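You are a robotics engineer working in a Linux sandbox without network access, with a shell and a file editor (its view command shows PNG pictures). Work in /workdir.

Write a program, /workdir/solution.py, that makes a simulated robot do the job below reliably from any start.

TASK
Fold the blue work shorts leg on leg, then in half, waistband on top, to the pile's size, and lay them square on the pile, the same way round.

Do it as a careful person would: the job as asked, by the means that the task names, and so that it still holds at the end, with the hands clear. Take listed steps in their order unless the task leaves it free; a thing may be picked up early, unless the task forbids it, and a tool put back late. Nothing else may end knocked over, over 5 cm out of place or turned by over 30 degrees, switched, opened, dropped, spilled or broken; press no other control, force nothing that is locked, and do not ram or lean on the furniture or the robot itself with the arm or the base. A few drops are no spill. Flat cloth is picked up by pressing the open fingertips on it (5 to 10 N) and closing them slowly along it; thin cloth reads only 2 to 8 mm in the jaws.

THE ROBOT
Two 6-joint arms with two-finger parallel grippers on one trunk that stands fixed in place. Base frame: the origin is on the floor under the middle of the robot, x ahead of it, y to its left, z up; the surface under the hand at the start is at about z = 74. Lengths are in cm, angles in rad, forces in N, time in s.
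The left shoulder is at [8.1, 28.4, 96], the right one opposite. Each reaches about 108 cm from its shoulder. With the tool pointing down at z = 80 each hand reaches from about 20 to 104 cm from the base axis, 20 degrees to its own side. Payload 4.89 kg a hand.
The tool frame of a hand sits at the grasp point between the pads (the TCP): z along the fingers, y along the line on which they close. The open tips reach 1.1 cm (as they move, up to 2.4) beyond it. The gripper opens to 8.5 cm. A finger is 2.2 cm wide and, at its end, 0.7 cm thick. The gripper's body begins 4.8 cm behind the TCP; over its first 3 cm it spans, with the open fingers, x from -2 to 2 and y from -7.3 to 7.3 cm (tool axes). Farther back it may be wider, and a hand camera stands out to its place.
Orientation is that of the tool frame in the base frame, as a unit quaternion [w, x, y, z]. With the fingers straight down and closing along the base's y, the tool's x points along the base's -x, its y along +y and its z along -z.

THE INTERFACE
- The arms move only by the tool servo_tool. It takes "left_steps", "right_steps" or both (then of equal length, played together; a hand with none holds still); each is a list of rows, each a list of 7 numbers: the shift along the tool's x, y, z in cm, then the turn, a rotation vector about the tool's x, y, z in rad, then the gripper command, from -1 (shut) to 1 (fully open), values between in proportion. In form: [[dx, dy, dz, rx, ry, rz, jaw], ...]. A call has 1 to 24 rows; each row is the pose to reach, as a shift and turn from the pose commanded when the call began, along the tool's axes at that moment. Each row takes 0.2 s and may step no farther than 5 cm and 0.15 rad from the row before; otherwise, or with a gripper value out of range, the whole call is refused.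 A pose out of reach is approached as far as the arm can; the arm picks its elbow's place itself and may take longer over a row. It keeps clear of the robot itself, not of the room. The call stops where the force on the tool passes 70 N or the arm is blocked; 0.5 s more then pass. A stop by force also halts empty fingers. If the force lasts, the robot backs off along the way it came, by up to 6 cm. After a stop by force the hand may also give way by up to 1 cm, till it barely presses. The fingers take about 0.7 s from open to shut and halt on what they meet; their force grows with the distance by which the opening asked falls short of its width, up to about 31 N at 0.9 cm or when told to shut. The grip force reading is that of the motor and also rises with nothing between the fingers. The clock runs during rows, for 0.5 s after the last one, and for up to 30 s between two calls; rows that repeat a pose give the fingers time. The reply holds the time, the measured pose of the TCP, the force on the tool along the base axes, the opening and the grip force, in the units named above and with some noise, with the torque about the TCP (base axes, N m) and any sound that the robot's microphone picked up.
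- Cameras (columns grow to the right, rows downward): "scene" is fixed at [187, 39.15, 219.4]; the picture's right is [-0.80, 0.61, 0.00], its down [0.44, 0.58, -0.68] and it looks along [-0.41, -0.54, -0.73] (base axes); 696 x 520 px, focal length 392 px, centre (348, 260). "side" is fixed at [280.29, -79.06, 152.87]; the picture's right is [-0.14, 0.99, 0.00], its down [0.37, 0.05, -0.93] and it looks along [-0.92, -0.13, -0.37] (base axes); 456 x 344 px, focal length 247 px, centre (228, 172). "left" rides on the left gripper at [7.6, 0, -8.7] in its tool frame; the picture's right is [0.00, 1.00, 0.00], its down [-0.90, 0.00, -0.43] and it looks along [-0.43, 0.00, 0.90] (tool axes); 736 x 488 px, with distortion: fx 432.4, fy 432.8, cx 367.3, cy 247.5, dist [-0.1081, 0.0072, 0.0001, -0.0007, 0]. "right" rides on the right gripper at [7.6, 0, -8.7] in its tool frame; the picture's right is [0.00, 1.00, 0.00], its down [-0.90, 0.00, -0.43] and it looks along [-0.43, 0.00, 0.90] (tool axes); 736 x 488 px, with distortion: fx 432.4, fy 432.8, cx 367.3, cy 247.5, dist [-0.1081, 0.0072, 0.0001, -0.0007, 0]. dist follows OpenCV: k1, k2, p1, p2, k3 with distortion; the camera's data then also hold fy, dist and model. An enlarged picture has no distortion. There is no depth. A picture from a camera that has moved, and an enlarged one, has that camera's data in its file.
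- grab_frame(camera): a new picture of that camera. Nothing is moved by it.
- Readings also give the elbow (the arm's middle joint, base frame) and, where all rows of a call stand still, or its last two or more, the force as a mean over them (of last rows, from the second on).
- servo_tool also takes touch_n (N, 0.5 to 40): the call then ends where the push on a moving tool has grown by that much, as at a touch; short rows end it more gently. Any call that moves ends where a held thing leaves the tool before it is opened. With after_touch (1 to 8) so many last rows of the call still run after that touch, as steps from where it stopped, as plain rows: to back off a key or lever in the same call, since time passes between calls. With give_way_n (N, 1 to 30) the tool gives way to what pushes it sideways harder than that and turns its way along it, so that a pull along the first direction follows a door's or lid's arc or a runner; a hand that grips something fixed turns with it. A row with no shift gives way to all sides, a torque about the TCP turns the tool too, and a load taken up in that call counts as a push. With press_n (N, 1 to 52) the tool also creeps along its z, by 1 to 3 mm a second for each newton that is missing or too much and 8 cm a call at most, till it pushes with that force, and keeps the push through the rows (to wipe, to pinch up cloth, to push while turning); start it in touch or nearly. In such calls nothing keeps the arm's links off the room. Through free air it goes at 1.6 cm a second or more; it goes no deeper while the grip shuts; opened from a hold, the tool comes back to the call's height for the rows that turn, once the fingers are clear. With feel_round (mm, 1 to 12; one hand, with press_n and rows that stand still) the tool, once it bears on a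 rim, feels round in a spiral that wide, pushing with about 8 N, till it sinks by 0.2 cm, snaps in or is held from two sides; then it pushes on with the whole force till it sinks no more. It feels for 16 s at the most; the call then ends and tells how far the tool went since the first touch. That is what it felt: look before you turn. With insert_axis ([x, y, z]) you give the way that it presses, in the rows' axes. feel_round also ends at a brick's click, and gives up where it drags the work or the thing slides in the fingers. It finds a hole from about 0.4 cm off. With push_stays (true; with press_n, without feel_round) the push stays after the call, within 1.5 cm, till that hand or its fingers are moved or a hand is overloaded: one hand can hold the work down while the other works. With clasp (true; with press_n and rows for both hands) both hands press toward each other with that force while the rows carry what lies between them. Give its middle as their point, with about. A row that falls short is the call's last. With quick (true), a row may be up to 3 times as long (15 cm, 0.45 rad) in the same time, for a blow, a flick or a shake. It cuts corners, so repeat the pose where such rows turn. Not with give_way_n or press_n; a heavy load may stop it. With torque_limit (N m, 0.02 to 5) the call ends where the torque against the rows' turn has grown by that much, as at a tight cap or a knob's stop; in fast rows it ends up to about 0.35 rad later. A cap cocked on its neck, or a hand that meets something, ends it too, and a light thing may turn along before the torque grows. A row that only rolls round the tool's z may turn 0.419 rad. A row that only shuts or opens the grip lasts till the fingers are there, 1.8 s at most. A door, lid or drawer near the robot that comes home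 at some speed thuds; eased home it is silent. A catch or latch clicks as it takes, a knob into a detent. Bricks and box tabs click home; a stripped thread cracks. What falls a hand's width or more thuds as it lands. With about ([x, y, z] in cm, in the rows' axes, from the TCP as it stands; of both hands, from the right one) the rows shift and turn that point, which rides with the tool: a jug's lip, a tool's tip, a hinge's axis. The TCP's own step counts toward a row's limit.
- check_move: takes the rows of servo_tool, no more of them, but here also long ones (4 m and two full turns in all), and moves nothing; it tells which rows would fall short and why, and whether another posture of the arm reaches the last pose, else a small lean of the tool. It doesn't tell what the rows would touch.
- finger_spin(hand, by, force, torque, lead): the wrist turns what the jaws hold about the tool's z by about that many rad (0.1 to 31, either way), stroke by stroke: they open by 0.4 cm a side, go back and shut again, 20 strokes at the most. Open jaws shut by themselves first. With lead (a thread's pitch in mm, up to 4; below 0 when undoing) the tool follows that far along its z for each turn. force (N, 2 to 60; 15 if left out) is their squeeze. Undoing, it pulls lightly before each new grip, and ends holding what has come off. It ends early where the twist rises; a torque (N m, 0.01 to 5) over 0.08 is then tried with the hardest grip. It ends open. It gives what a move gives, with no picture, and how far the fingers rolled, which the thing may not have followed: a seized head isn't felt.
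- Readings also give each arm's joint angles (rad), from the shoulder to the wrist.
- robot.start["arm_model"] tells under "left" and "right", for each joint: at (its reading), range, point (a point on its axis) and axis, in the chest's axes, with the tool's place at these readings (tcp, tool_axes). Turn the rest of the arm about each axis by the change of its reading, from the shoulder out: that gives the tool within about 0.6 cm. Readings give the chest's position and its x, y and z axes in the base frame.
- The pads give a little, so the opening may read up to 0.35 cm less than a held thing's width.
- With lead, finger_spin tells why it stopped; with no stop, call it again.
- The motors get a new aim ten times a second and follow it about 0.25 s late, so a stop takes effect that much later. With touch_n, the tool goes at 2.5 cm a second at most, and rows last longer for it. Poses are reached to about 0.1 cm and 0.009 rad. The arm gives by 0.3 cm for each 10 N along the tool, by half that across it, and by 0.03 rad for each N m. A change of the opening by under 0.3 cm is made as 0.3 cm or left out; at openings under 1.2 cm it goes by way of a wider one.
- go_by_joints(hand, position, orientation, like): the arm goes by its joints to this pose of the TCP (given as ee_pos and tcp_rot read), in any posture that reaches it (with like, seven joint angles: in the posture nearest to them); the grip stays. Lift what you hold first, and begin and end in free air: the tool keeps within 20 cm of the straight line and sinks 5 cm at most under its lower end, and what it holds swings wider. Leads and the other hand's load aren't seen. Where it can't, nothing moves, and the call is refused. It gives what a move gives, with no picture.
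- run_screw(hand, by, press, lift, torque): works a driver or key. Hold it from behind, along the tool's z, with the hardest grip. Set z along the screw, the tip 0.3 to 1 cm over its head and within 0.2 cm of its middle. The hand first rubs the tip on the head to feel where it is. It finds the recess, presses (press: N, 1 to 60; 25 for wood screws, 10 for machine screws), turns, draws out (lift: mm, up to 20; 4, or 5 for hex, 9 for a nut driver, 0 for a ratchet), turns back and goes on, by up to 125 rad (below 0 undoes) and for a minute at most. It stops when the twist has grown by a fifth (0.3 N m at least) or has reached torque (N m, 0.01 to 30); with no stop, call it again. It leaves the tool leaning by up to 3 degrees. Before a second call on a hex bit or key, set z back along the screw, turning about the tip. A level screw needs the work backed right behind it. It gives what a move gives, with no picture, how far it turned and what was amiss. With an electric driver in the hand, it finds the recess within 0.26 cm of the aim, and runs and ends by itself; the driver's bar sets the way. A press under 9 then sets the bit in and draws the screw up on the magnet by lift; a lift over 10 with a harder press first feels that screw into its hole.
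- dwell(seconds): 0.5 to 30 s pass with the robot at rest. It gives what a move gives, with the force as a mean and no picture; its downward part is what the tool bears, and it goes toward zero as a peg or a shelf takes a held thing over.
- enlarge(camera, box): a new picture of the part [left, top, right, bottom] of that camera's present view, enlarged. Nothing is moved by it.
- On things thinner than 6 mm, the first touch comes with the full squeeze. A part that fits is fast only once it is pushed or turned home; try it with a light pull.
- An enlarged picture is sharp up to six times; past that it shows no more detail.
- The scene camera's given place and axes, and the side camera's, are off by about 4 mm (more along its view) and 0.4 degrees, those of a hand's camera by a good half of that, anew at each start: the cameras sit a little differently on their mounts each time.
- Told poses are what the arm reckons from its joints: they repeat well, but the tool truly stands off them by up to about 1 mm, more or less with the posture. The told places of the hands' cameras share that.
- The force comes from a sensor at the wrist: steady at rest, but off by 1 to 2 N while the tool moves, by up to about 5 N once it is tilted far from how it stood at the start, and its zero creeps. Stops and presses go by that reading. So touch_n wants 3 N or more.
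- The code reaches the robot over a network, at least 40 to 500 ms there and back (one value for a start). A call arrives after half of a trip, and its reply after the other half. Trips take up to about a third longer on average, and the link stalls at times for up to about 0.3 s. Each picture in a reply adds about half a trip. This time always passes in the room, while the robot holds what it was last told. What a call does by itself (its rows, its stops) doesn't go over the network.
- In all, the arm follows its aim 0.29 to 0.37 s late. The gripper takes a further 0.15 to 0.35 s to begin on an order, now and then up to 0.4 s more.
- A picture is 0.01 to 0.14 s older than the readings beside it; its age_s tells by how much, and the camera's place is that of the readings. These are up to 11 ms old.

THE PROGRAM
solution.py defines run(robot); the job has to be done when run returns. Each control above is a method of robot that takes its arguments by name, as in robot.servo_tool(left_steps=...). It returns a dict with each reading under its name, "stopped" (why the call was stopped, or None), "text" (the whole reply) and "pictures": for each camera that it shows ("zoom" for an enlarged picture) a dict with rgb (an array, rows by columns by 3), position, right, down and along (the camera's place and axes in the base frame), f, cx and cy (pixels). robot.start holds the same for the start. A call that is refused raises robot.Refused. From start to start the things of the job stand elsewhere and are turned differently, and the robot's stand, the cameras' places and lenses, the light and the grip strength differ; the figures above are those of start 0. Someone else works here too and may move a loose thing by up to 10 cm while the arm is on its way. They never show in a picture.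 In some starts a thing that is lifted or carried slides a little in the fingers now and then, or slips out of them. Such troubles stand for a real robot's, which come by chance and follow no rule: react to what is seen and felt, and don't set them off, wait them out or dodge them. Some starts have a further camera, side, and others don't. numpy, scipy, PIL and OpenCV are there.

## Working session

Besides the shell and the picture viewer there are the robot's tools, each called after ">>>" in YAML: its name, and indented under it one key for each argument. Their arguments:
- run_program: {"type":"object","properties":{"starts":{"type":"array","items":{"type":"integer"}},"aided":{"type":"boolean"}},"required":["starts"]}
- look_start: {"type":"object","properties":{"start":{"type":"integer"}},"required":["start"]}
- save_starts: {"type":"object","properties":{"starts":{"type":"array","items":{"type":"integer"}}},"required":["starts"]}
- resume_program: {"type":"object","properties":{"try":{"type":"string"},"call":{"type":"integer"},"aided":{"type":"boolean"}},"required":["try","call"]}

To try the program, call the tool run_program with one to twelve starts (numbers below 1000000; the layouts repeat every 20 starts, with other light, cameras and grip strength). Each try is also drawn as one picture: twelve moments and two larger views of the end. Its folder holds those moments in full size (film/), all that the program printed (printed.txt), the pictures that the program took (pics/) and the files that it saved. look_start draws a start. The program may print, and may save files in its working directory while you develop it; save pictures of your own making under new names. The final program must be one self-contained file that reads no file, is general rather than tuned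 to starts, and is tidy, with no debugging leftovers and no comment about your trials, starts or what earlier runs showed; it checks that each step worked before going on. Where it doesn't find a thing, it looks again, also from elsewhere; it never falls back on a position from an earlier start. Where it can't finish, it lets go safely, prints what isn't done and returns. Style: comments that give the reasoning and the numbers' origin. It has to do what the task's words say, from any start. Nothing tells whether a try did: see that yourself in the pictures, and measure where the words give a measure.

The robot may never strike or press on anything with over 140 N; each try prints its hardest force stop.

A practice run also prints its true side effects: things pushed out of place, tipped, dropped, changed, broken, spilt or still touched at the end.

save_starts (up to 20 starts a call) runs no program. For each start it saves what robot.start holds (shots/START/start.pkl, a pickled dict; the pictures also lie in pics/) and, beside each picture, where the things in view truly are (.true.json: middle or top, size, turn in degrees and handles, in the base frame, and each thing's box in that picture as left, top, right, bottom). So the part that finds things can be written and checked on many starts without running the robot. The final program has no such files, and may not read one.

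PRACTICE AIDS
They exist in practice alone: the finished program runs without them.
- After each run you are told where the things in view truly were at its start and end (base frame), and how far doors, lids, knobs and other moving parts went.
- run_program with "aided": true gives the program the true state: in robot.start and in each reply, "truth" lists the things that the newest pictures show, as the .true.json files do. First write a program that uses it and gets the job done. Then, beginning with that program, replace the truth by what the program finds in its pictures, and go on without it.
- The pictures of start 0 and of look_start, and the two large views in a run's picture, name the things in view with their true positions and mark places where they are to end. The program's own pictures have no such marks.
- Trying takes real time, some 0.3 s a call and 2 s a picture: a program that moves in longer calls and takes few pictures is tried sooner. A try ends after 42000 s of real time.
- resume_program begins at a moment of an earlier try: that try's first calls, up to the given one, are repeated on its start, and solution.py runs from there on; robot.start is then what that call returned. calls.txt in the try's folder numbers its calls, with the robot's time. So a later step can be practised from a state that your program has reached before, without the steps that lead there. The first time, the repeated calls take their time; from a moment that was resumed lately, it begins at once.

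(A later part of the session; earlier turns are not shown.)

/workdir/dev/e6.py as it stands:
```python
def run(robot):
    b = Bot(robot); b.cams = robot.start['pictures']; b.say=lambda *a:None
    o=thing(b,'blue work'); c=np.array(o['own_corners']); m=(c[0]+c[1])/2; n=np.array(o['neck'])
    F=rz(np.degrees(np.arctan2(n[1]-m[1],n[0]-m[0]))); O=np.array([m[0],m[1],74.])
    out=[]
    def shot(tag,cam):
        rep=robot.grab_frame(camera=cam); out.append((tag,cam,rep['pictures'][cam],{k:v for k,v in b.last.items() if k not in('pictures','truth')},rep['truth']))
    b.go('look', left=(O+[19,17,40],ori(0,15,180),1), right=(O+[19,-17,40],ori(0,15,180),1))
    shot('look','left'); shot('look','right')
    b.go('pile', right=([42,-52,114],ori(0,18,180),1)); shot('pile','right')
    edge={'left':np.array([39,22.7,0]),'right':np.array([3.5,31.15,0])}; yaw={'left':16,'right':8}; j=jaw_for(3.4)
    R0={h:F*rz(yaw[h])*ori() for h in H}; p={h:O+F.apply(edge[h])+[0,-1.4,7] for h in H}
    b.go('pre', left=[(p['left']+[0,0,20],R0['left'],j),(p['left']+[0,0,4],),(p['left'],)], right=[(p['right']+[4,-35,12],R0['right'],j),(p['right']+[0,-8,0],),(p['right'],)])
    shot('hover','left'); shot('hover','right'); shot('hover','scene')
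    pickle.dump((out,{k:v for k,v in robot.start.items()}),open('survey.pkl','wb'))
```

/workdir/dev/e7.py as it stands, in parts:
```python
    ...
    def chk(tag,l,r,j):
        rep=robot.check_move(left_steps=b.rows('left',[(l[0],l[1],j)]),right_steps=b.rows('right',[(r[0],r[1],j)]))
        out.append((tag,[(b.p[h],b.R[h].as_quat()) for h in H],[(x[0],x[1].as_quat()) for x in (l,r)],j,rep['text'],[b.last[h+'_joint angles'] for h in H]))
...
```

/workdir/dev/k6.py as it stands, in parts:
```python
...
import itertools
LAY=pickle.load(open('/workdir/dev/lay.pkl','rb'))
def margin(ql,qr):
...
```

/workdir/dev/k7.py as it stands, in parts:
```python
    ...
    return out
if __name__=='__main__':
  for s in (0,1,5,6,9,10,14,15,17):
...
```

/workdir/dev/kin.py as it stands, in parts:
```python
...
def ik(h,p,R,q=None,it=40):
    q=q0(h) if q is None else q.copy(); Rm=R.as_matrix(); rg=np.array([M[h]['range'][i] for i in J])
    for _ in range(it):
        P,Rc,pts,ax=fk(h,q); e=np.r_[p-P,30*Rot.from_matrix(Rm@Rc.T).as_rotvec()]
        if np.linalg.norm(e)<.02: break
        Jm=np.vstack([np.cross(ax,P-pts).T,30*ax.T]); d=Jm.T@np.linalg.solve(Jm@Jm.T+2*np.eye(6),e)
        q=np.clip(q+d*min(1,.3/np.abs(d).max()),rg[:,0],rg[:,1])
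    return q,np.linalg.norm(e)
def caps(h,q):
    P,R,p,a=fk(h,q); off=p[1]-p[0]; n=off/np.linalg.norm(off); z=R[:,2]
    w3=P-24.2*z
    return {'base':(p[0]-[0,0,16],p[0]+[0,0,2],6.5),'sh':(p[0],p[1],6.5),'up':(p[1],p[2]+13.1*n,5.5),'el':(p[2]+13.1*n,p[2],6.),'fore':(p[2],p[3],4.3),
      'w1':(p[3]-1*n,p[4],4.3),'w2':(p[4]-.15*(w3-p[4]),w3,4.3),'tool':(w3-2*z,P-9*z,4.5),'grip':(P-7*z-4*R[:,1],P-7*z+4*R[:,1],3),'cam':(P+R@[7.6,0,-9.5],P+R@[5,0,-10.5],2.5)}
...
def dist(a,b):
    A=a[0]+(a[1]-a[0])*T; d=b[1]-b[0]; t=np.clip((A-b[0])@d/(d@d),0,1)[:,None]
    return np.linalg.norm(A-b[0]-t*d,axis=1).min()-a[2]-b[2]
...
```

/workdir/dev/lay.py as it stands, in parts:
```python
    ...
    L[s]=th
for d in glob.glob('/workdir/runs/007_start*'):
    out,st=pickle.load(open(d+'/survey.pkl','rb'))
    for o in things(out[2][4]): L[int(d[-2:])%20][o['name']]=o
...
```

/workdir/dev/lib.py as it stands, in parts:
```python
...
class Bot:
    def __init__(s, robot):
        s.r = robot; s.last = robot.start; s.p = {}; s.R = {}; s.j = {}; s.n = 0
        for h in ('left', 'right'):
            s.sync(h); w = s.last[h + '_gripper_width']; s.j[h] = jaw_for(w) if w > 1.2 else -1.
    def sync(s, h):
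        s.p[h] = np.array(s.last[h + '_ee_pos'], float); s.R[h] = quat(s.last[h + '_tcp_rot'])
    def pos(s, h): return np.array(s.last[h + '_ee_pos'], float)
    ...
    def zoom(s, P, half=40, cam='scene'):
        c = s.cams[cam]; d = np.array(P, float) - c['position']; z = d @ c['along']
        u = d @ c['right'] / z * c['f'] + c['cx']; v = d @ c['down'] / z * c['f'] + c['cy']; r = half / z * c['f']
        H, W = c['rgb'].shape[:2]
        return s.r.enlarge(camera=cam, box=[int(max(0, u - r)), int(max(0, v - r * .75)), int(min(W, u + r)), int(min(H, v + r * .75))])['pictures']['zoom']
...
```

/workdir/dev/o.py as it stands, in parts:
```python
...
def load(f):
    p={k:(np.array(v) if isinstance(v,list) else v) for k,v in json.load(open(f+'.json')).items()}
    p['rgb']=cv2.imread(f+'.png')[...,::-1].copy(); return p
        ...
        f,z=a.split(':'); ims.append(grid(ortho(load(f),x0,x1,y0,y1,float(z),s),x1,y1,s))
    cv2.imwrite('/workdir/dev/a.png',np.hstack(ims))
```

```bash
cd /workdir/dev; cat > k8.py <<'E'
from kin import *
import re,collections
out,AM=pickle.load(open('/workdir/runs/008_start1/chk.pkl','rb'))
def allpairs(ql,qr):
    L,R=caps('left',ql),caps('right',qr)
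    c=[(dist(a,b),'L'+i+'-R'+j) for i,a in L.items() for j,b in R.items()]
    for s,C in (('L',L),('R',R)):
        c+=[(dist(C[i],C[j]),s+i+'-'+j) for i in('w2','tool','grip','cam') for j in('base','sh','up')]
        c+=[(dist(C[i],C['fore'])+2,s+i+'-fore') for i in('tool','grip','cam')]
    return sorted(c)
rows=[]
for tag,st,en,j,text,qs in out:
    ql,el=ik('left',en[0][0],Rot.from_quat(en[0][1]),np.array(qs[0])[J],80); qr,er=ik('right',en[1][0],Rot.from_quat(en[1][1]),np.array(qs[1])[J],80)
    c=allpairs(ql,qr); ok='every row' in text
    why=re.findall(r'(left|right) hand would.*?row 1: (.*?); short by ([\d.]+)',text)
    rows.append((tag[0],c[0][1],round(c[0][0],1),ok,c[1][1],round(c[1][0],1),round(max(el,er),1),j,[(a[0],b[-22:],d) for a,b,d in why]))
for k in sorted({r[:2] for r in rows}):
    rs=sorted([r for r in rows if r[:2]==k],key=lambda r:r[2])
    print(k,' '.join(f"{r[2]}{'+' if r[3] else ('R' if r[6]>.1 else 'x')}" for r in rs))
print(collections.Counter(w[:2] for r in rows for w in r[8]))
for r in rows:
    if not r[3] and r[2]>2.5 and r[6]<.1: print(r)
E
python3 k8.py | cut -c1-900 | head -60
```

```text
('p1a', 'Lfore-Rtool') 0.8x 1.1x 1.4+ 4.1+ 4.7+ 4.8+ 5.1+ 5.2+ 5.7+ 6.2+
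('p1a', 'Lup-Rw2') -4.8x -3.1x -3.1x -1.8x -1.7x -1.3x -1.1x -1.1x -1.1+ -1.0+ -0.7x -0.6x -0.5+ -0.3+ -0.1+ -0.1+ 0.1+ 0.2+ 0.2x 0.3+ 0.5+ 0.8x 0.8+ 0.9+ 1.1+ 1.3+ 1.4+ 1.5+ 1.5+ 1.5+ 1.7+ 1.9+ 2.1+ 2.2+ 2.3+ 2.3+ 2.3+ 2.4+ 2.5+ 2.5+ 2.8+ 3.0+ 3.0+ 3.0+ 3.2+ 3.2+ 3.2+ 3.2+ 3.2+ 3.2+ 3.5+ 3.6+ 3.6+ 3.7+ 3.7+ 3.8+ 3.8+ 3.8+ 4.0+ 4.2+ 4.2+ 4.3+ 4.3+ 4.4+ 4.4+ 4.5+ 4.6+ 4.8+ 4.9+ 5.4+ 5.5+ 5.7+ 6.0+ 6.1+
('p1a', 'Lw2-Rw1') 1.3x 1.5x 1.8x 2.5+ 2.6x 2.7+ 2.9+ 3.0+ 3.0+ 3.7+ 3.8+ 3.9+ 4.2+ 4.4+ 4.6+ 5.1+
('p1b', 'Ltool-fore') 9.3+ 9.3+ 9.3+ 9.3+
('p1b', 'Rcam-sh') 2.5+ 5.3+
('p1b', 'Rw2-up') -0.5R -0.4R -0.4R -0.4R -0.4R -0.4R -0.4R -0.3R -0.2R -0.1R 0.3x 0.4x 0.4x 0.6x 0.6x 0.9x 0.9x 0.9x 1.6x 1.6x 1.6x 1.9x 2.0x 2.1x 2.1x 2.2x 3.1+ 3.1+ 3.3+ 3.4+ 3.4+ 3.5+ 3.6+ 3.6+ 3.9+ 4.0+ 4.1+ 4.1+ 4.4+ 4.6+ 4.7+ 4.7+ 4.8+ 5.0+ 5.1+ 5.1+ 5.7+ 5.8+ 6.2+ 6.3+ 6.4+ 6.4+ 6.7+ 6.7+ 6.7+ 6.7+ 6.8+ 7.1+ 7.1+ 7.2+ 7.2+ 7.3+ 7.4+ 7.8+ 7.8+ 7.9+ 8.0+ 8.5+ 8.6+ 8.9+ 8.9+ 9.0+ 9.1+ 9.2+
('p2', 'Lcam-Rsh') -4.9x -2.9x -2.5x -1.7x -1.4x -1.3x -0.6x -0.4x -0.3x 0.2x 0.4R 0.6x 0.6x 0.7x 0.7x 0.8+ 0.9x 0.9x 1.4+ 1.5+ 1.5+ 1.6+ 1.7+ 1.7+ 2.4+ 2.4+ 2.6+ 2.6+ 2.7+ 2.8+ 2.9+ 3.1+ 3.2+ 3.9+ 3.9+ 4.0+ 4.4+ 4.6+ 4.7+ 4.8+ 4.9+ 5.1+ 5.1+ 5.4+ 5.8+ 6.1+ 6.2+ 6.9+ 8.0+
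('p2', 'Lgrip-Rsh') -1.1R -0.3x 0.2x 0.4x 0.6x 0.7x 0.8x 1.1x 1.1x 1.2+ 1.2x 1.2x 1.4+ 1.7+ 1.7+ 1.7+ 1.9+ 1.9+ 2.0+ 2.0+ 2.3+ 2.3+ 2.4+ 2.6+ 2.6+ 2.7+ 2.7R 2.7+ 3.0+ 3.0+ 3.1+ 3.1+ 3.1+ 3.1+ 3.2+ 3.3+ 3.3+ 3.3+ 3.4+ 3.5+ 3.5+ 3.5+ 3.5+ 3.7+ 3.8+ 3.8+ 3.8+ 3.9+ 3.9+ 4.0+ 4.1+ 4.1+ 4.2+ 4.2+ 4.2+ 4.4+ 4.5+ 4.8+ 4.9+ 5.1+ 5.1+ 5.1+ 5.1+ 5.2+ 5.5+ 5.6+ 5.7+ 5.9+ 6.2+ 6.2+ 6.3+ 6.3+ 6.4+ 6.4+ 6.4+ 6.5+ 6.6+ 6.6+ 7.1+ 7.2+ 7.5+ 7.5+ 7.7+ 7.8+ 8.1+ 8.4+
('p2', 'Ltool-Rsh') -2.1x -1.5x -1.5x -1.0x -0.5x -0.1R 0.1x 0.4x 2.1+ 2.6+ 2.9+ 5.2+
('p2', 'Ltool-fore') 8.2+ 8.2+
('p2', 'Rcam-sh') 3.4+
Counter({('l', 'uld meet the other arm'): 44, ('r', 'uld meet the other arm'): 29, ('r', " meet the robot's body"): 26, ('l', '(1 is at the shoulder)'): 1})
('p1a', 'Lw2-Rw1', np.float64(2.6), False, 'Lw2-Rfore', np.float64(2.8), np.float64(0.0), 0.0, [('r', 'uld meet the other arm', '0.3')])
```

```bash
mkdir -p /workdir/src; cd /workdir/src; cat > a_base.py <<'E'
"""Fold the blue work shorts and lay them on the pile.

1. Look at the pile and at the shorts with the hand cameras.
2. Pinch the left edge with both hands and lay the left half on the right half.
3. Pinch the packet at two points of the second fold line, one pile length from the
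   waistband, and lift it: it folds in half under its own weight.
4. Set the hanging ends down at the pile's far side and trail the fold toward the
   robot, which leaves the legs underneath and the waistband on top.

Lengths are in cm, angles in degrees unless rad is said, forces in N.
"""
import itertools
from collections import namedtuple

import cv2
import numpy as np
from scipy.optimize import least_squares
from scipy.spatial import cKDTree
from scipy.spatial.transform import Rotation, Slerp

HANDS = ("left", "right")
TABLE = 74.0        # height of the table top, from the robot's description
CLOTH = 0.5         # two layers of canvas, as they lie
OPEN = 8.5          # widest opening of the jaws
SHUT = 0.0

# Position of the TCP, orientation of the tool, opening of the jaws.
Pose = namedtuple("Pose", "at rot gap")


class Unfinished(Exception):
    """The job can't go on; the text says why."""


# ---------------------------------------------------------------- geometry

def turn(axis, degrees):
    return Rotation.from_euler(axis, degrees, degrees=True)


def attitude(yaw=0.0, lean=0.0):
    """Fingers down, closing along y at yaw 0, leaning about the line they close on.

    Such a lean keeps both tips level. A positive one raises the hand camera."""
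    return turn("z", yaw) * turn("y", lean + 180)


def tip_length(gap):
    """How far the tips reach beyond the TCP: the fingers swing forward as they shut."""
    return float(np.interp(gap, [0, 2, 4, 6, OPEN], [2.4, 2.37, 2.2, 1.85, 1.1]))


def touching(point, rot, gap):
    """The pose in which the lowest part of the 2.2 cm wide tips is at the point."""
    corner = -1.1 * np.clip(rot.apply([1, 0, 0])[2] / 0.15, -1, 1)
    return Pose(point - rot.apply([corner, 0, tip_length(gap)]), rot, gap)


def shifted(pose, shift, gap=None):
    return Pose(pose.at + shift, pose.rot, pose.gap if gap is None else gap)


def between(a, b, shares):
    """Poses on the straight way from a to b; the jaws take b's opening at once."""
    blend = Slerp([0, 1], Rotation.concatenate([a.rot, b.rot]))
    return [Pose(a.at + (b.at - a.at) * s, blend(s), b.gap) for s in shares]


class Frame:
    """Axes on the table that go with a garment: u toward its waistband, v to the left."""

    def __init__(self, x, y, yaw=0.0):
        self.origin, self.yaw, self.rot = np.array([x, y], float), yaw, turn("z", yaw)
        self.axes = self.rot.as_matrix()[:2, :2]

    def to_base(self, uv):
        return self.origin + np.asarray(uv) @ self.axes.T

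    def to_own(self, xy):
        return (np.asarray(xy) - self.origin) @ self.axes

    def point(self, u, v, z):
        return np.append(self.to_base([u, v]), z)

    def moved(self, u, v, yaw=0.0):
        return Frame(*self.to_base([u, v]), self.yaw + yaw)


E
cat > b_see.py <<'E'
# ---------------------------------------------------------------- seeing

CELL = 0.2          # grid of the plan views; a pixel covers about 0.12 cm of the table
TINT = 0.25         # log(blue / red) is near 0 on the table, +0.55 on the shorts and
                    # -0.45 on the pile, in sun or shade: the limit lies half way

# Cells that a thing covers, and those of its outline that were seen (base frame).
Shape = namedtuple("Shape", "area cells rim seen")


class View:
    """A picture, sorted into blue, beige, and hidden by the hand's own fingers."""

    def __init__(self, picture, hand_pose=None):
        self.camera = picture
        rgb = cv2.GaussianBlur(picture["rgb"].astype(np.float32), (0, 0), 1.0) + 8
        tint = np.log(rgb[..., 2] / rgb[..., 0])
        # Most of what is bright is the white table, which gives the camera's colour cast.
        bright = rgb.min(axis=2) >= np.percentile(rgb.min(axis=2), 90)
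        tint -= np.clip(np.median(tint[bright]), -0.12, 0.12)
        self.colour = {"blue": np.float32(tint > TINT), "beige": np.float32(tint < -TINT)}
        self.clear = np.ones(tint.shape, np.float32)
        if hand_pose is not None:
            self.hide_fingers(hand_pose)

    def hide_fingers(self, pose):
        """Blank the hull of each finger and its links, from the gripper's measures."""
        half, tip = pose.gap / 2, tip_length(pose.gap) + 0.2
        sections = [(1.3, half - 0.3, half + 1.1, tip), (2.0, half - 0.3, half + 3.0, -1.5),
                    (2.2, min(half - 0.3, 1.5), 7.5, -4.8)]
        for side in (-1, 1):
            corners = [[sx * x, side * y, z] for x, inner, outer, z in sections
                       for y in (inner, outer) for sx in (-1, 1)]
            pixels = np.stack(self.project(pose.at + pose.rot.apply(corners)), axis=1)
            cv2.fillConvexPoly(self.clear, cv2.convexHull(np.int32(pixels)), 0)

    def project(self, points):
        cam = self.camera
        rays = points - cam["position"]
        depth = np.maximum(rays @ cam["along"], 0.1)
        x, y = rays @ cam["right"] / depth, rays @ cam["down"] / depth
        k1, k2 = cam["dist"][:2] if "dist" in cam else (0, 0)
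        r2 = np.minimum(x * x + y * y, 2.0)     # the picture's corners lie at 1.4
        bend = 1 + k1 * r2 + k2 * r2 * r2
        return (np.float32(x * bend * cam["f"] + cam["cx"]),
                np.float32(y * bend * cam.get("fy", cam["f"]) + cam["cy"]))

    def plan(self, colour, points):
        """For each point of a grid: does it show that colour, and is it in sight?"""
        pixels = self.project(points)
        clear = self.clear * (1 - self.colour["blue"]) if colour == "beige" else self.clear
        sight = cv2.remap(clear, *pixels, cv2.INTER_LINEAR) > 0.99
        return cv2.remap(self.colour[colour], *pixels, cv2.INTER_LINEAR) * sight, sight


def level_grid(middle, z, reach):
    steps = np.arange(-reach, reach, CELL)
    x, y = np.meshgrid(middle[0] + steps, middle[1] + steps, indexing="ij")
    return np.stack([x, y, np.full_like(x, z)], axis=-1)


def shapes(views, colour, middle, z, reach=55):
    """The patches of a colour at height z round a place, the largest first."""
    grid = level_grid(middle, z, reach)
    votes, sight = np.sum([view.plan(colour, grid) for view in views], axis=0)
    small, wide = np.ones((3, 3), np.uint8), np.ones((7, 7), np.uint8)
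    covered = cv2.morphologyEx(np.uint8(votes > sight / 2), cv2.MORPH_OPEN, small)
    sure = cv2.erode(np.uint8(sight > 0), wide, borderValue=0) > 0
    found = []
    for contour in cv2.findContours(covered, cv2.RETR_EXTERNAL, cv2.CHAIN_APPROX_NONE)[0]:
        if cv2.contourArea(contour) * CELL ** 2 < 20:       # specks and small packets
            continue
        patch = cv2.drawContours(np.zeros_like(covered), [contour], 0, 1, cv2.FILLED)
        # The cells on both sides of the outline, so that their mean lies on it.
        rim = cv2.morphologyEx(patch, cv2.MORPH_GRADIENT, small) > 0
        found.append(Shape(patch.sum() * CELL ** 2, grid[patch > 0][:, :2],
                           grid[rim & sure][:, :2], (rim & sure).sum() / rim.sum()))
    return sorted(found, key=lambda shape: -shape.area)


def misfit(outline, frame, rim):
    """How far each seen point lies from an outline that is given in the frame's axes."""
    return cKDTree(outline).query(frame.to_own(rim))[0]


def match(outline, frame, rim):
    """The frame near the given one that lays the outline best on the seen points."""
    tree, rim = cKDTree(outline), rim[::3]
    fit = least_squares(lambda p: tree.query(frame.moved(*p - 10).to_own(rim))[0],
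                        np.full(3, 10.0), loss="soft_l1", f_scale=0.5, diff_step=0.02)
    return frame.moved(*fit.x - 10)


def side(points, axis, sign, low, high):
    """Place and slant of the outermost edge along an axis, between two limits across it.

    Gives the place at the middle of that stretch, and the edge's turn about z."""
    middle = (low + high) / 2
    marks = []
    for at in np.arange(low, high + 0.01, 0.5):
        strip = sign * points[np.abs(points[:, 1 - axis] - at) < 0.25, axis]
        if len(strip):
            marks.append((at - middle, sign * strip[strip > strip.max() - 0.6].mean()))
    if len(marks) < max(3, (high - low) * 0.8):     # less than 40 % of it is in sight
        return np.nan, np.nan
    across, place = np.array(marks).T
    fit = least_squares(lambda p: p[0] + p[1] * across - place, [np.median(place), 0],
                        loss="cauchy", f_scale=0.2)
    return fit.x[0], np.degrees(np.arctan(fit.x[1])) * (1 if axis else -1)


class Shorts:
    """The open shorts: a frame at the middle of the hem, their outline and measures."""

    def __init__(self, shape):
        frame = self.mirror_axis(shape)
        rim = frame.to_own(shape.rim)
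        self.half_width = (np.percentile(rim[:, 1], 99) - np.percentile(rim[:, 1], 1)) / 2
        halves = np.column_stack([rim[:, 0], np.abs(rim[:, 1])])
        # Clear of the gap between the legs, and of the hips, which narrow to 60 %.
        hem = side(halves, 0, -1, 0.2 * self.half_width, 0.9 * self.half_width)[0]
        top = side(halves, 0, 1, 0, 0.5 * self.half_width)[0]
        self.length = top - hem
        self.frame = frame.moved(np.nan_to_num(hem), 0)
        self.outline = self.frame.to_own(shape.rim)
        self.skew = np.percentile(misfit(self.outline * [1, -1], self.frame, shape.rim), 75)

    @staticmethod
    def mirror_axis(shape):
        """The line about which the outline is its own mirror image, toward the waistband."""
        middle = shape.cells.mean(axis=0)
        tree, some = cKDTree(shape.rim), shape.rim[::5]

        def gaps(v, yaw):
            frame = Frame(*middle, yaw).moved(0, v)
            return tree.query(frame.to_base(frame.to_own(some) * [1, -1]))[0]

        rough = min(range(-90, 90, 3), key=lambda yaw: gaps(0, yaw).mean())
        fit = least_squares(lambda p: gaps(p[0] - 10, rough + p[1] - 10), [10.0, 10.0],
                            loss="soft_l1", f_scale=0.3, diff_step=0.01)
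        frame = Frame(*middle, rough + fit.x[1] - 10).moved(0, fit.x[0] - 10)
        # On that line the cloth lies toward the waistband, since the legs part.
        cells = frame.to_own(shape.cells)
        ahead = cells[np.abs(cells[:, 1]) < 1, 0].mean() > 0
        return frame if ahead else frame.moved(0, 0, 180)

    def edge(self, u):
        """Half the width at u from the hem."""
        return side(self.outline, 1, 1, u - 1.5, u + 1.5)[0]


class Pile:
    """The top garment of the pile: a frame at its near left corner, and its measures."""

    def __init__(self, shape, top):
        self.top = top
        yaw = (cv2.minAreaRect(np.float32(shape.cells))[2] + 45) % 90 - 45
        frame = Frame(*shape.cells.mean(axis=0), yaw)
        for _ in range(2):
            rim = frame.to_own(shape.rim)
            (u0, v0), (u1, v1) = rim.min(axis=0), rim.max(axis=0)
            # The two folds are its straight edges; 3 cm are left out at the round corners.
            near, near_turn = side(rim, 0, -1, v0 + 5, v1 - 3)
            left, left_turn = side(rim, 1, 1, u0 + 3, u1 - 3)
            far = side(rim, 0, 1, v1 - 16, v1 - 3)[0]
            right = side(rim, 1, -1, u0 + 6, u1 - 9)[0]
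            corner = frame.moved(*np.nan_to_num([near, left, (near_turn + left_turn) / 2]))
            frame = frame.moved(0, 0, corner.yaw - frame.yaw)
        self.frame, self.length, self.width = corner, far - near, left - right
        self.outline = corner.to_own(shape.rim)
        # The waistband is narrower than the legs and reaches past their hems, which leaves
        # one corner of the garment's rectangle bare. That tells the way round.
        cells = corner.to_own(shape.cells)
        self.waistband_far = not np.any(
            np.hypot(cells[:, 0] - self.length, cells[:, 1] + self.width) < 5)


def height_of(views, colour, middle):
    """The level at which two views of a patch from different places agree best."""
    def disagreement(z):
        (a, sight_a), (b, sight_b) = (v.plan(colour, level_grid(middle, z, 25)) for v in views)
        both = sight_a & sight_b
        return np.abs(a - b)[both].sum() / max(1, (a + b)[both].sum())

    return min(np.arange(TABLE - 1, TABLE + 12, 0.2), key=disagreement)


E
cat > /workdir/dev/t1.py <<'E'
exec(open('/workdir/src/a_base.py').read()+open('/workdir/src/b_see.py').read())
import pickle,glob,time
LAY=pickle.load(open('/workdir/dev/lay.pkl','rb'))
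def V(o):
    h=o[1]; q=o[3][h+'_tcp_rot']
    return View(o[2],Pose(np.array(o[3][h+'_ee_pos']),Rotation.from_quat([*q[1:],q[0]]),o[3][h+'_gripper_width']))
if __name__=='__main__':
  ims=[]
  for d in sorted(glob.glob('/workdir/runs/007_start*')):
    out,st=pickle.load(open(d+'/survey.pkl','rb')); T=LAY[int(d[-2:])%20]; t0=time.time()
    r=shapes([View(st['pictures']['scene'])],'blue',(55,0),TABLE,75)
    c=r[0].cells.mean(0)
    vs=[V(o) for o in out[:5]]
    sh=shapes(vs[:2],'blue',c,TABLE+CLOTH)[0]; S=Shorts(sh)
    print(d[-2:],'rough',[int(x.area) for x in r[:3]],(c-T[:2]).round(0),f'A{sh.area:.0f} seen{sh.seen:.2f} err',(S.frame.origin-T[:2]).round(2),f'{S.frame.yaw-T[2]:.2f} L{S.length:.1f} hw{S.half_width:.1f} skew{S.skew:.2f} e {S.edge(3.5):.2f} {S.edge(39):.2f}',end=' | hover ')
    for v,u in zip(vs[3:],(39,3.5)):
        s=shapes([v],'blue',S.frame.to_base([u,25]),TABLE+CLOTH,14)[0]; m=misfit(S.outline,S.frame,s.rim)
        print(f'{np.median(m):.2f}/{np.percentile(m,80):.2f} {side(S.frame.to_own(s.rim),1,1,u-1.5,u+1.5)[0]:.2f}',end=' ')
    ps=shapes([vs[2]],'beige',(45,-52),77.2,45); P=Pile(ps[0],77.2); G=Frame(*T[3:])
    print(f'| pile A{ps[0].area:.0f} s{ps[0].seen:.2f}',G.to_own(P.frame.origin).round(2),f'{P.frame.yaw-T[5]:.2f} L{P.length:.1f} W{P.width:.1f}',P.waistband_far,f'z{height_of(vs[1:3],"beige",ps[0].cells.mean(0)):.1f} t{time.time()-t0:.1f}')
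    if len(ims)<6:
      for v in (vs[0],vs[2],vs[3]):
        im=v.camera['rgb'][...,::-1].copy(); im[v.colour['blue']>0,2]=0;im[v.colour['beige']>0,0]=0; im[v.clear==0,1]=120; ims.append(cv2.resize(im,(552,366)))
  cv2.imwrite('/workdir/dev/a.png',np.vstack([np.hstack(ims[:3]),np.hstack(ims[3:])]))
E
cd /workdir; python3 dev/t1.py
```

```text
20 rough [2329, 177, 108] [25. -1.] A2413 seen0.88 err [ 0.09 -0.01] 0.11 L47.1 hw31.4 skew0.14 e 31.19 22.28 | hover 0.06/0.15 22.33 0.15/0.36 31.32 | pile A646 s0.83 [-13.9   15.57] -1.59 L27.0 W29.7 True z76.4 t1.2
23 rough [2388, 75, 59] [22. -0.] A2435 seen0.86 err [0.19 0.08] -0.12 L47.5 hw31.5 skew0.11 e 31.41 22.53 | hover 0.02/0.02 22.39 0.14/0.32 31.50 | pile A652 s0.90 [-13.39  15.58] -1.60 L25.4 W29.3 True z76.2 t1.1
25 rough [2168, 126, 113] [24. -2.] A2448 seen0.88 err [-0.18 -0.24] -0.17 L47.8 hw31.5 skew0.18 e 31.35 22.38 | hover 0.12/0.29 22.71 0.08/0.28 31.81 | pile A643 s0.88 [-13.74  15.46] -0.76 L24.4 W-0.1 False z76.6 t1.1
26 rough [2404, 255, 95] [23.  1.] A2433 seen0.87 err [ 0.3 -0.2] -0.25 L47.5 hw31.4 skew0.13 e 31.16 22.51 | hover 0.16/0.23 22.78 0.17/0.36 31.59 | pile A700 s0.91 [-13.46  15.44] -1.30 L27.1 W29.8 True z76.4 t1.1
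29 rough [2191, 128, 75] [24.  1.] A2456 seen0.88 err [ 0.09 -0.27] -0.14 L47.6 hw31.6 skew0.15 e 31.50 22.81 | hover 0.21/0.41 22.91 0.14/0.34 31.49 | pile A715 s1.00 [-13.38  15.46] -1.64 L27.1 W29.6 True z76.2 t1.1
30 rough [2386, 170, 139] [24. -0.] A2446 seen0.88 err [-0.16 -0.45] -0.05 L47.6 hw31.6 skew0.13 e 31.53 22.51 | hover 0.17/0.37 22.90 0.06/0.19 31.64 | pile A710 s1.00 [-13.48  15.22] -1.09 L27.1 W29.4 True z76.2 t1.1
32 rough [2272, 322, 57] [22.  0.] A2470 seen0.88 err [-0.23  0.01] -0.06 L47.9 hw31.7 skew0.10 e 31.50 22.62 | hover 0.09/0.12 22.74 0.10/0.11 31.67 | pile A708 s0.98 [-13.82  15.71] -0.72 L27.1 W29.8 True z76.6 t0.9
34 rough [2277, 263, 43] [23.  1.] A2381 seen0.88 err [ 0.07 -0.05] 0.10 L47.1 hw31.1 skew0.11 e 30.99 21.91 | hover 0.23/0.38 22.42 0.20/0.39 31.53 | pile A679 s0.89 [-13.59  15.7 ] -0.82 L26.7 W29.4 True z75.6 t1.0
35 rough [2307, 225, 107] [23.  0.] A2390 seen0.88 err [ 0.38 -0.16] -0.04 L47.2 hw31.2 skew0.23 e 31.23 22.39 | hover 0.26/0.48 22.64 0.04/0.23 31.37 | pile A592 s0.80 [-13.77  15.05] -0.78 L-0.2 W29.2 False z75.8 t1.1
36 rough [2379, 46, 28] [20.  1.] A2419 seen0.88 err [ 0.09 -0.11] -0.03 L47.5 hw31.2 skew0.04 e 31.07 22.28 | hover 0.13/0.31 22.56 0.31/0.51 31.62 | pile A674 s1.00 [-13.81  15.67] -0.35 L26.3 W29.4 True z76.0 t1.0
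37 rough [2472, 1231, 477] [20. -1.] A2461 seen0.89 err [ 0.22 -0.4 ] -0.18 L47.7 hw31.6 skew0.21 e 31.66 22.85 | hover 0.12/0.32 23.01 0.23/0.43 31.53 | pile A692 s1.00 [-13.44  14.92] -0.92 L27.0 W29.3 True z75.8 t1.0
38 rough [2365, 424, 49] [20. -1.] A2418 seen0.88 err [ 0.26 -0.07] -0.15 L47.2 hw31.6 skew0.15 e 31.39 22.64 | hover 0.08/0.32 22.62 0.15/0.34 31.19 | pile A669 s0.93 [-13.88  15.24] -0.67 L24.5 W29.4 True z76.2 t0.9
```

View /workdir/dev/a.png

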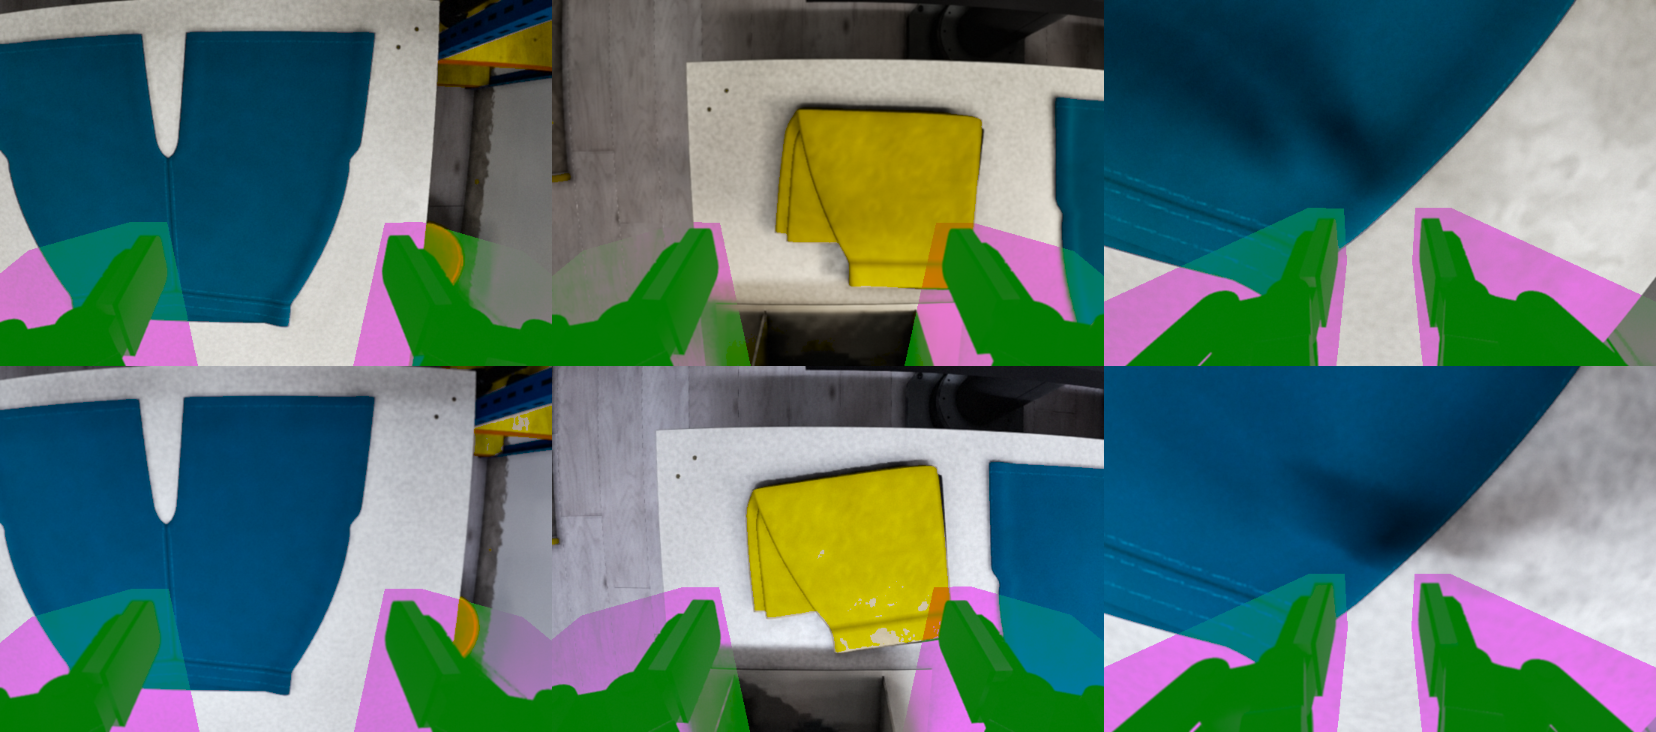

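```bash
cd /workdir; cat > dev/t2.py <<'E'
exec(open('/workdir/dev/t1.py').read().split("if __name__")[0])
ims=[]
for d in sorted(glob.glob('/workdir/runs/007_start*')):
    out,st=pickle.load(open(d+'/survey.pkl','rb')); T=LAY[int(d[-2:])%20]; v=V(out[2]); G=Frame(*T[3:]); F=Frame(*T[:3])
    rgb=cv2.GaussianBlur(v.camera['rgb'].astype('f4'),(0,0),1.)+8; tint=np.log(rgb[...,2]/rgb[...,0])
    bright=rgb.min(2)>=np.percentile(rgb.min(2),90); cast=np.median(tint[bright])
    def st_(us,vs,z):
        g=np.array([[G.point(a,b,z) for a in np.linspace(*us,20)] for b in np.linspace(*vs,20)]); px=v.project(g)
        t=cv2.remap(tint,*px,1)-cast; return np.percentile(t,[2,50,98]).round(2)
    sh=shapes([v],'beige',T[3:5],76.3,30)[0]; rim=G.to_own(sh.rim)
    print(d[-2:],f'cast {cast:.2f} beige',st_((-12,11),(-3,9),77),'table',st_((-12,4),(-24,-17),74),'near',np.round(side(rim,0,-1,-9,12),1),'left',np.round(side(rim,1,1,-11,10),1),'far',np.round(side(rim,0,1,0,12),1),'right',np.round(side(rim,1,-1,-8,4),1))
    if d[-2:] in('29','30','36','37'):
        g=np.array([[G.point(a,b,76.3) for b in np.arange(20,-20,-.1)] for a in np.arange(18,-18,-.1)]); im=cv2.remap(v.camera['rgb'],*v.project(g),1)[...,::-1].copy()
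        cv2.rectangle(im,(200-158,180-139),(200+158,180+139),(0,0,255),1); ims.append(im)
cv2.imwrite('/workdir/dev/a.png',np.hstack(ims))
E
python3 dev/t2.py
```

```text
20 cast -0.08 beige [-0.42 -0.38 -0.29] table [-0.04 -0.02 -0.01] near [-14.4  -1. ] left [15.6 -2.3] far [13.2 -3.6] right [-14.7  -5.5]
23 cast 0.04 beige [-0.32 -0.28 -0.25] table [-0.03 -0.    0.01] near [-13.9  -0.9] left [15.5 -2.2] far [13.2 -1.7] right [-14.3  -5.7]
25 cast 0.01 beige [-0.31 -0.28 -0.24] table [-0.01 -0.    0.06] near [-14.   -0.3] left [15.4 -1. ] far [ 10.9 -12.6] right [15.6 -1.9]
26 cast -0.02 beige [-0.41 -0.37 -0.31] table [-0.04 -0.02 -0.02] near [-14.   -0.9] left [15.5 -1.3] far [13.8 -3.4] right [-14.8  -5.1]
29 cast -0.06 beige [-0.38 -0.33 -0.29] table [-0.02 -0.01 -0.  ] near [-14.   -1.6] left [15.4 -1.8] far [13.8 -2.6] right [-14.8  -5.9]
30 cast 0.03 beige [-0.34 -0.3  -0.27] table [-0.    0.    0.01] near [-13.9  -1.2] left [15.2 -1.3] far [13.8 -1.7] right [-14.8  -5.8]
32 cast 0.06 beige [-0.35 -0.29 -0.25] table [-0.01 -0.01 -0.  ] near [-14.2  -0.3] left [15.8 -1. ] far [13.4 -4. ] right [-14.6  -4.2]
34 cast -0.11 beige [-0.35 -0.31 -0.27] table [-0.04 -0.01 -0.  ] near [-13.9  -0.3] left [15.8 -1.6] far [13.3 -2.3] right [-14.1  -4.5]
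35 cast -0.09 beige [-0.42 -0.39 -0.33] table [-0.03 -0.01  0.01] near [-14.   -0.3] left [15.3 -1.6] far [-14.1  -1.8] right [-14.5  -4.9]
36 cast 0.02 beige [-0.32 -0.27 -0.23] table [-0.01 -0.   -0.  ] near [-14.1  -0.4] left [15.7 -0.4] far [ 12.9 -13.1] right [-14.2  -5. ]
37 cast 0.05 beige [-0.31 -0.28 -0.25] table [-0.    0.    0.01] near [-13.8  -1.2] left [14.9 -0.9] far [13.8 -2.4] right [-15.   -5.9]
38 cast -0.01 beige [-0.32 -0.28 -0.24] table [-0.01 -0.01 -0.  ] near [-14.1  -0.5] left [15.3 -0.7] far [ 10.8 -16.8] right [-14.8  -5.2]
```

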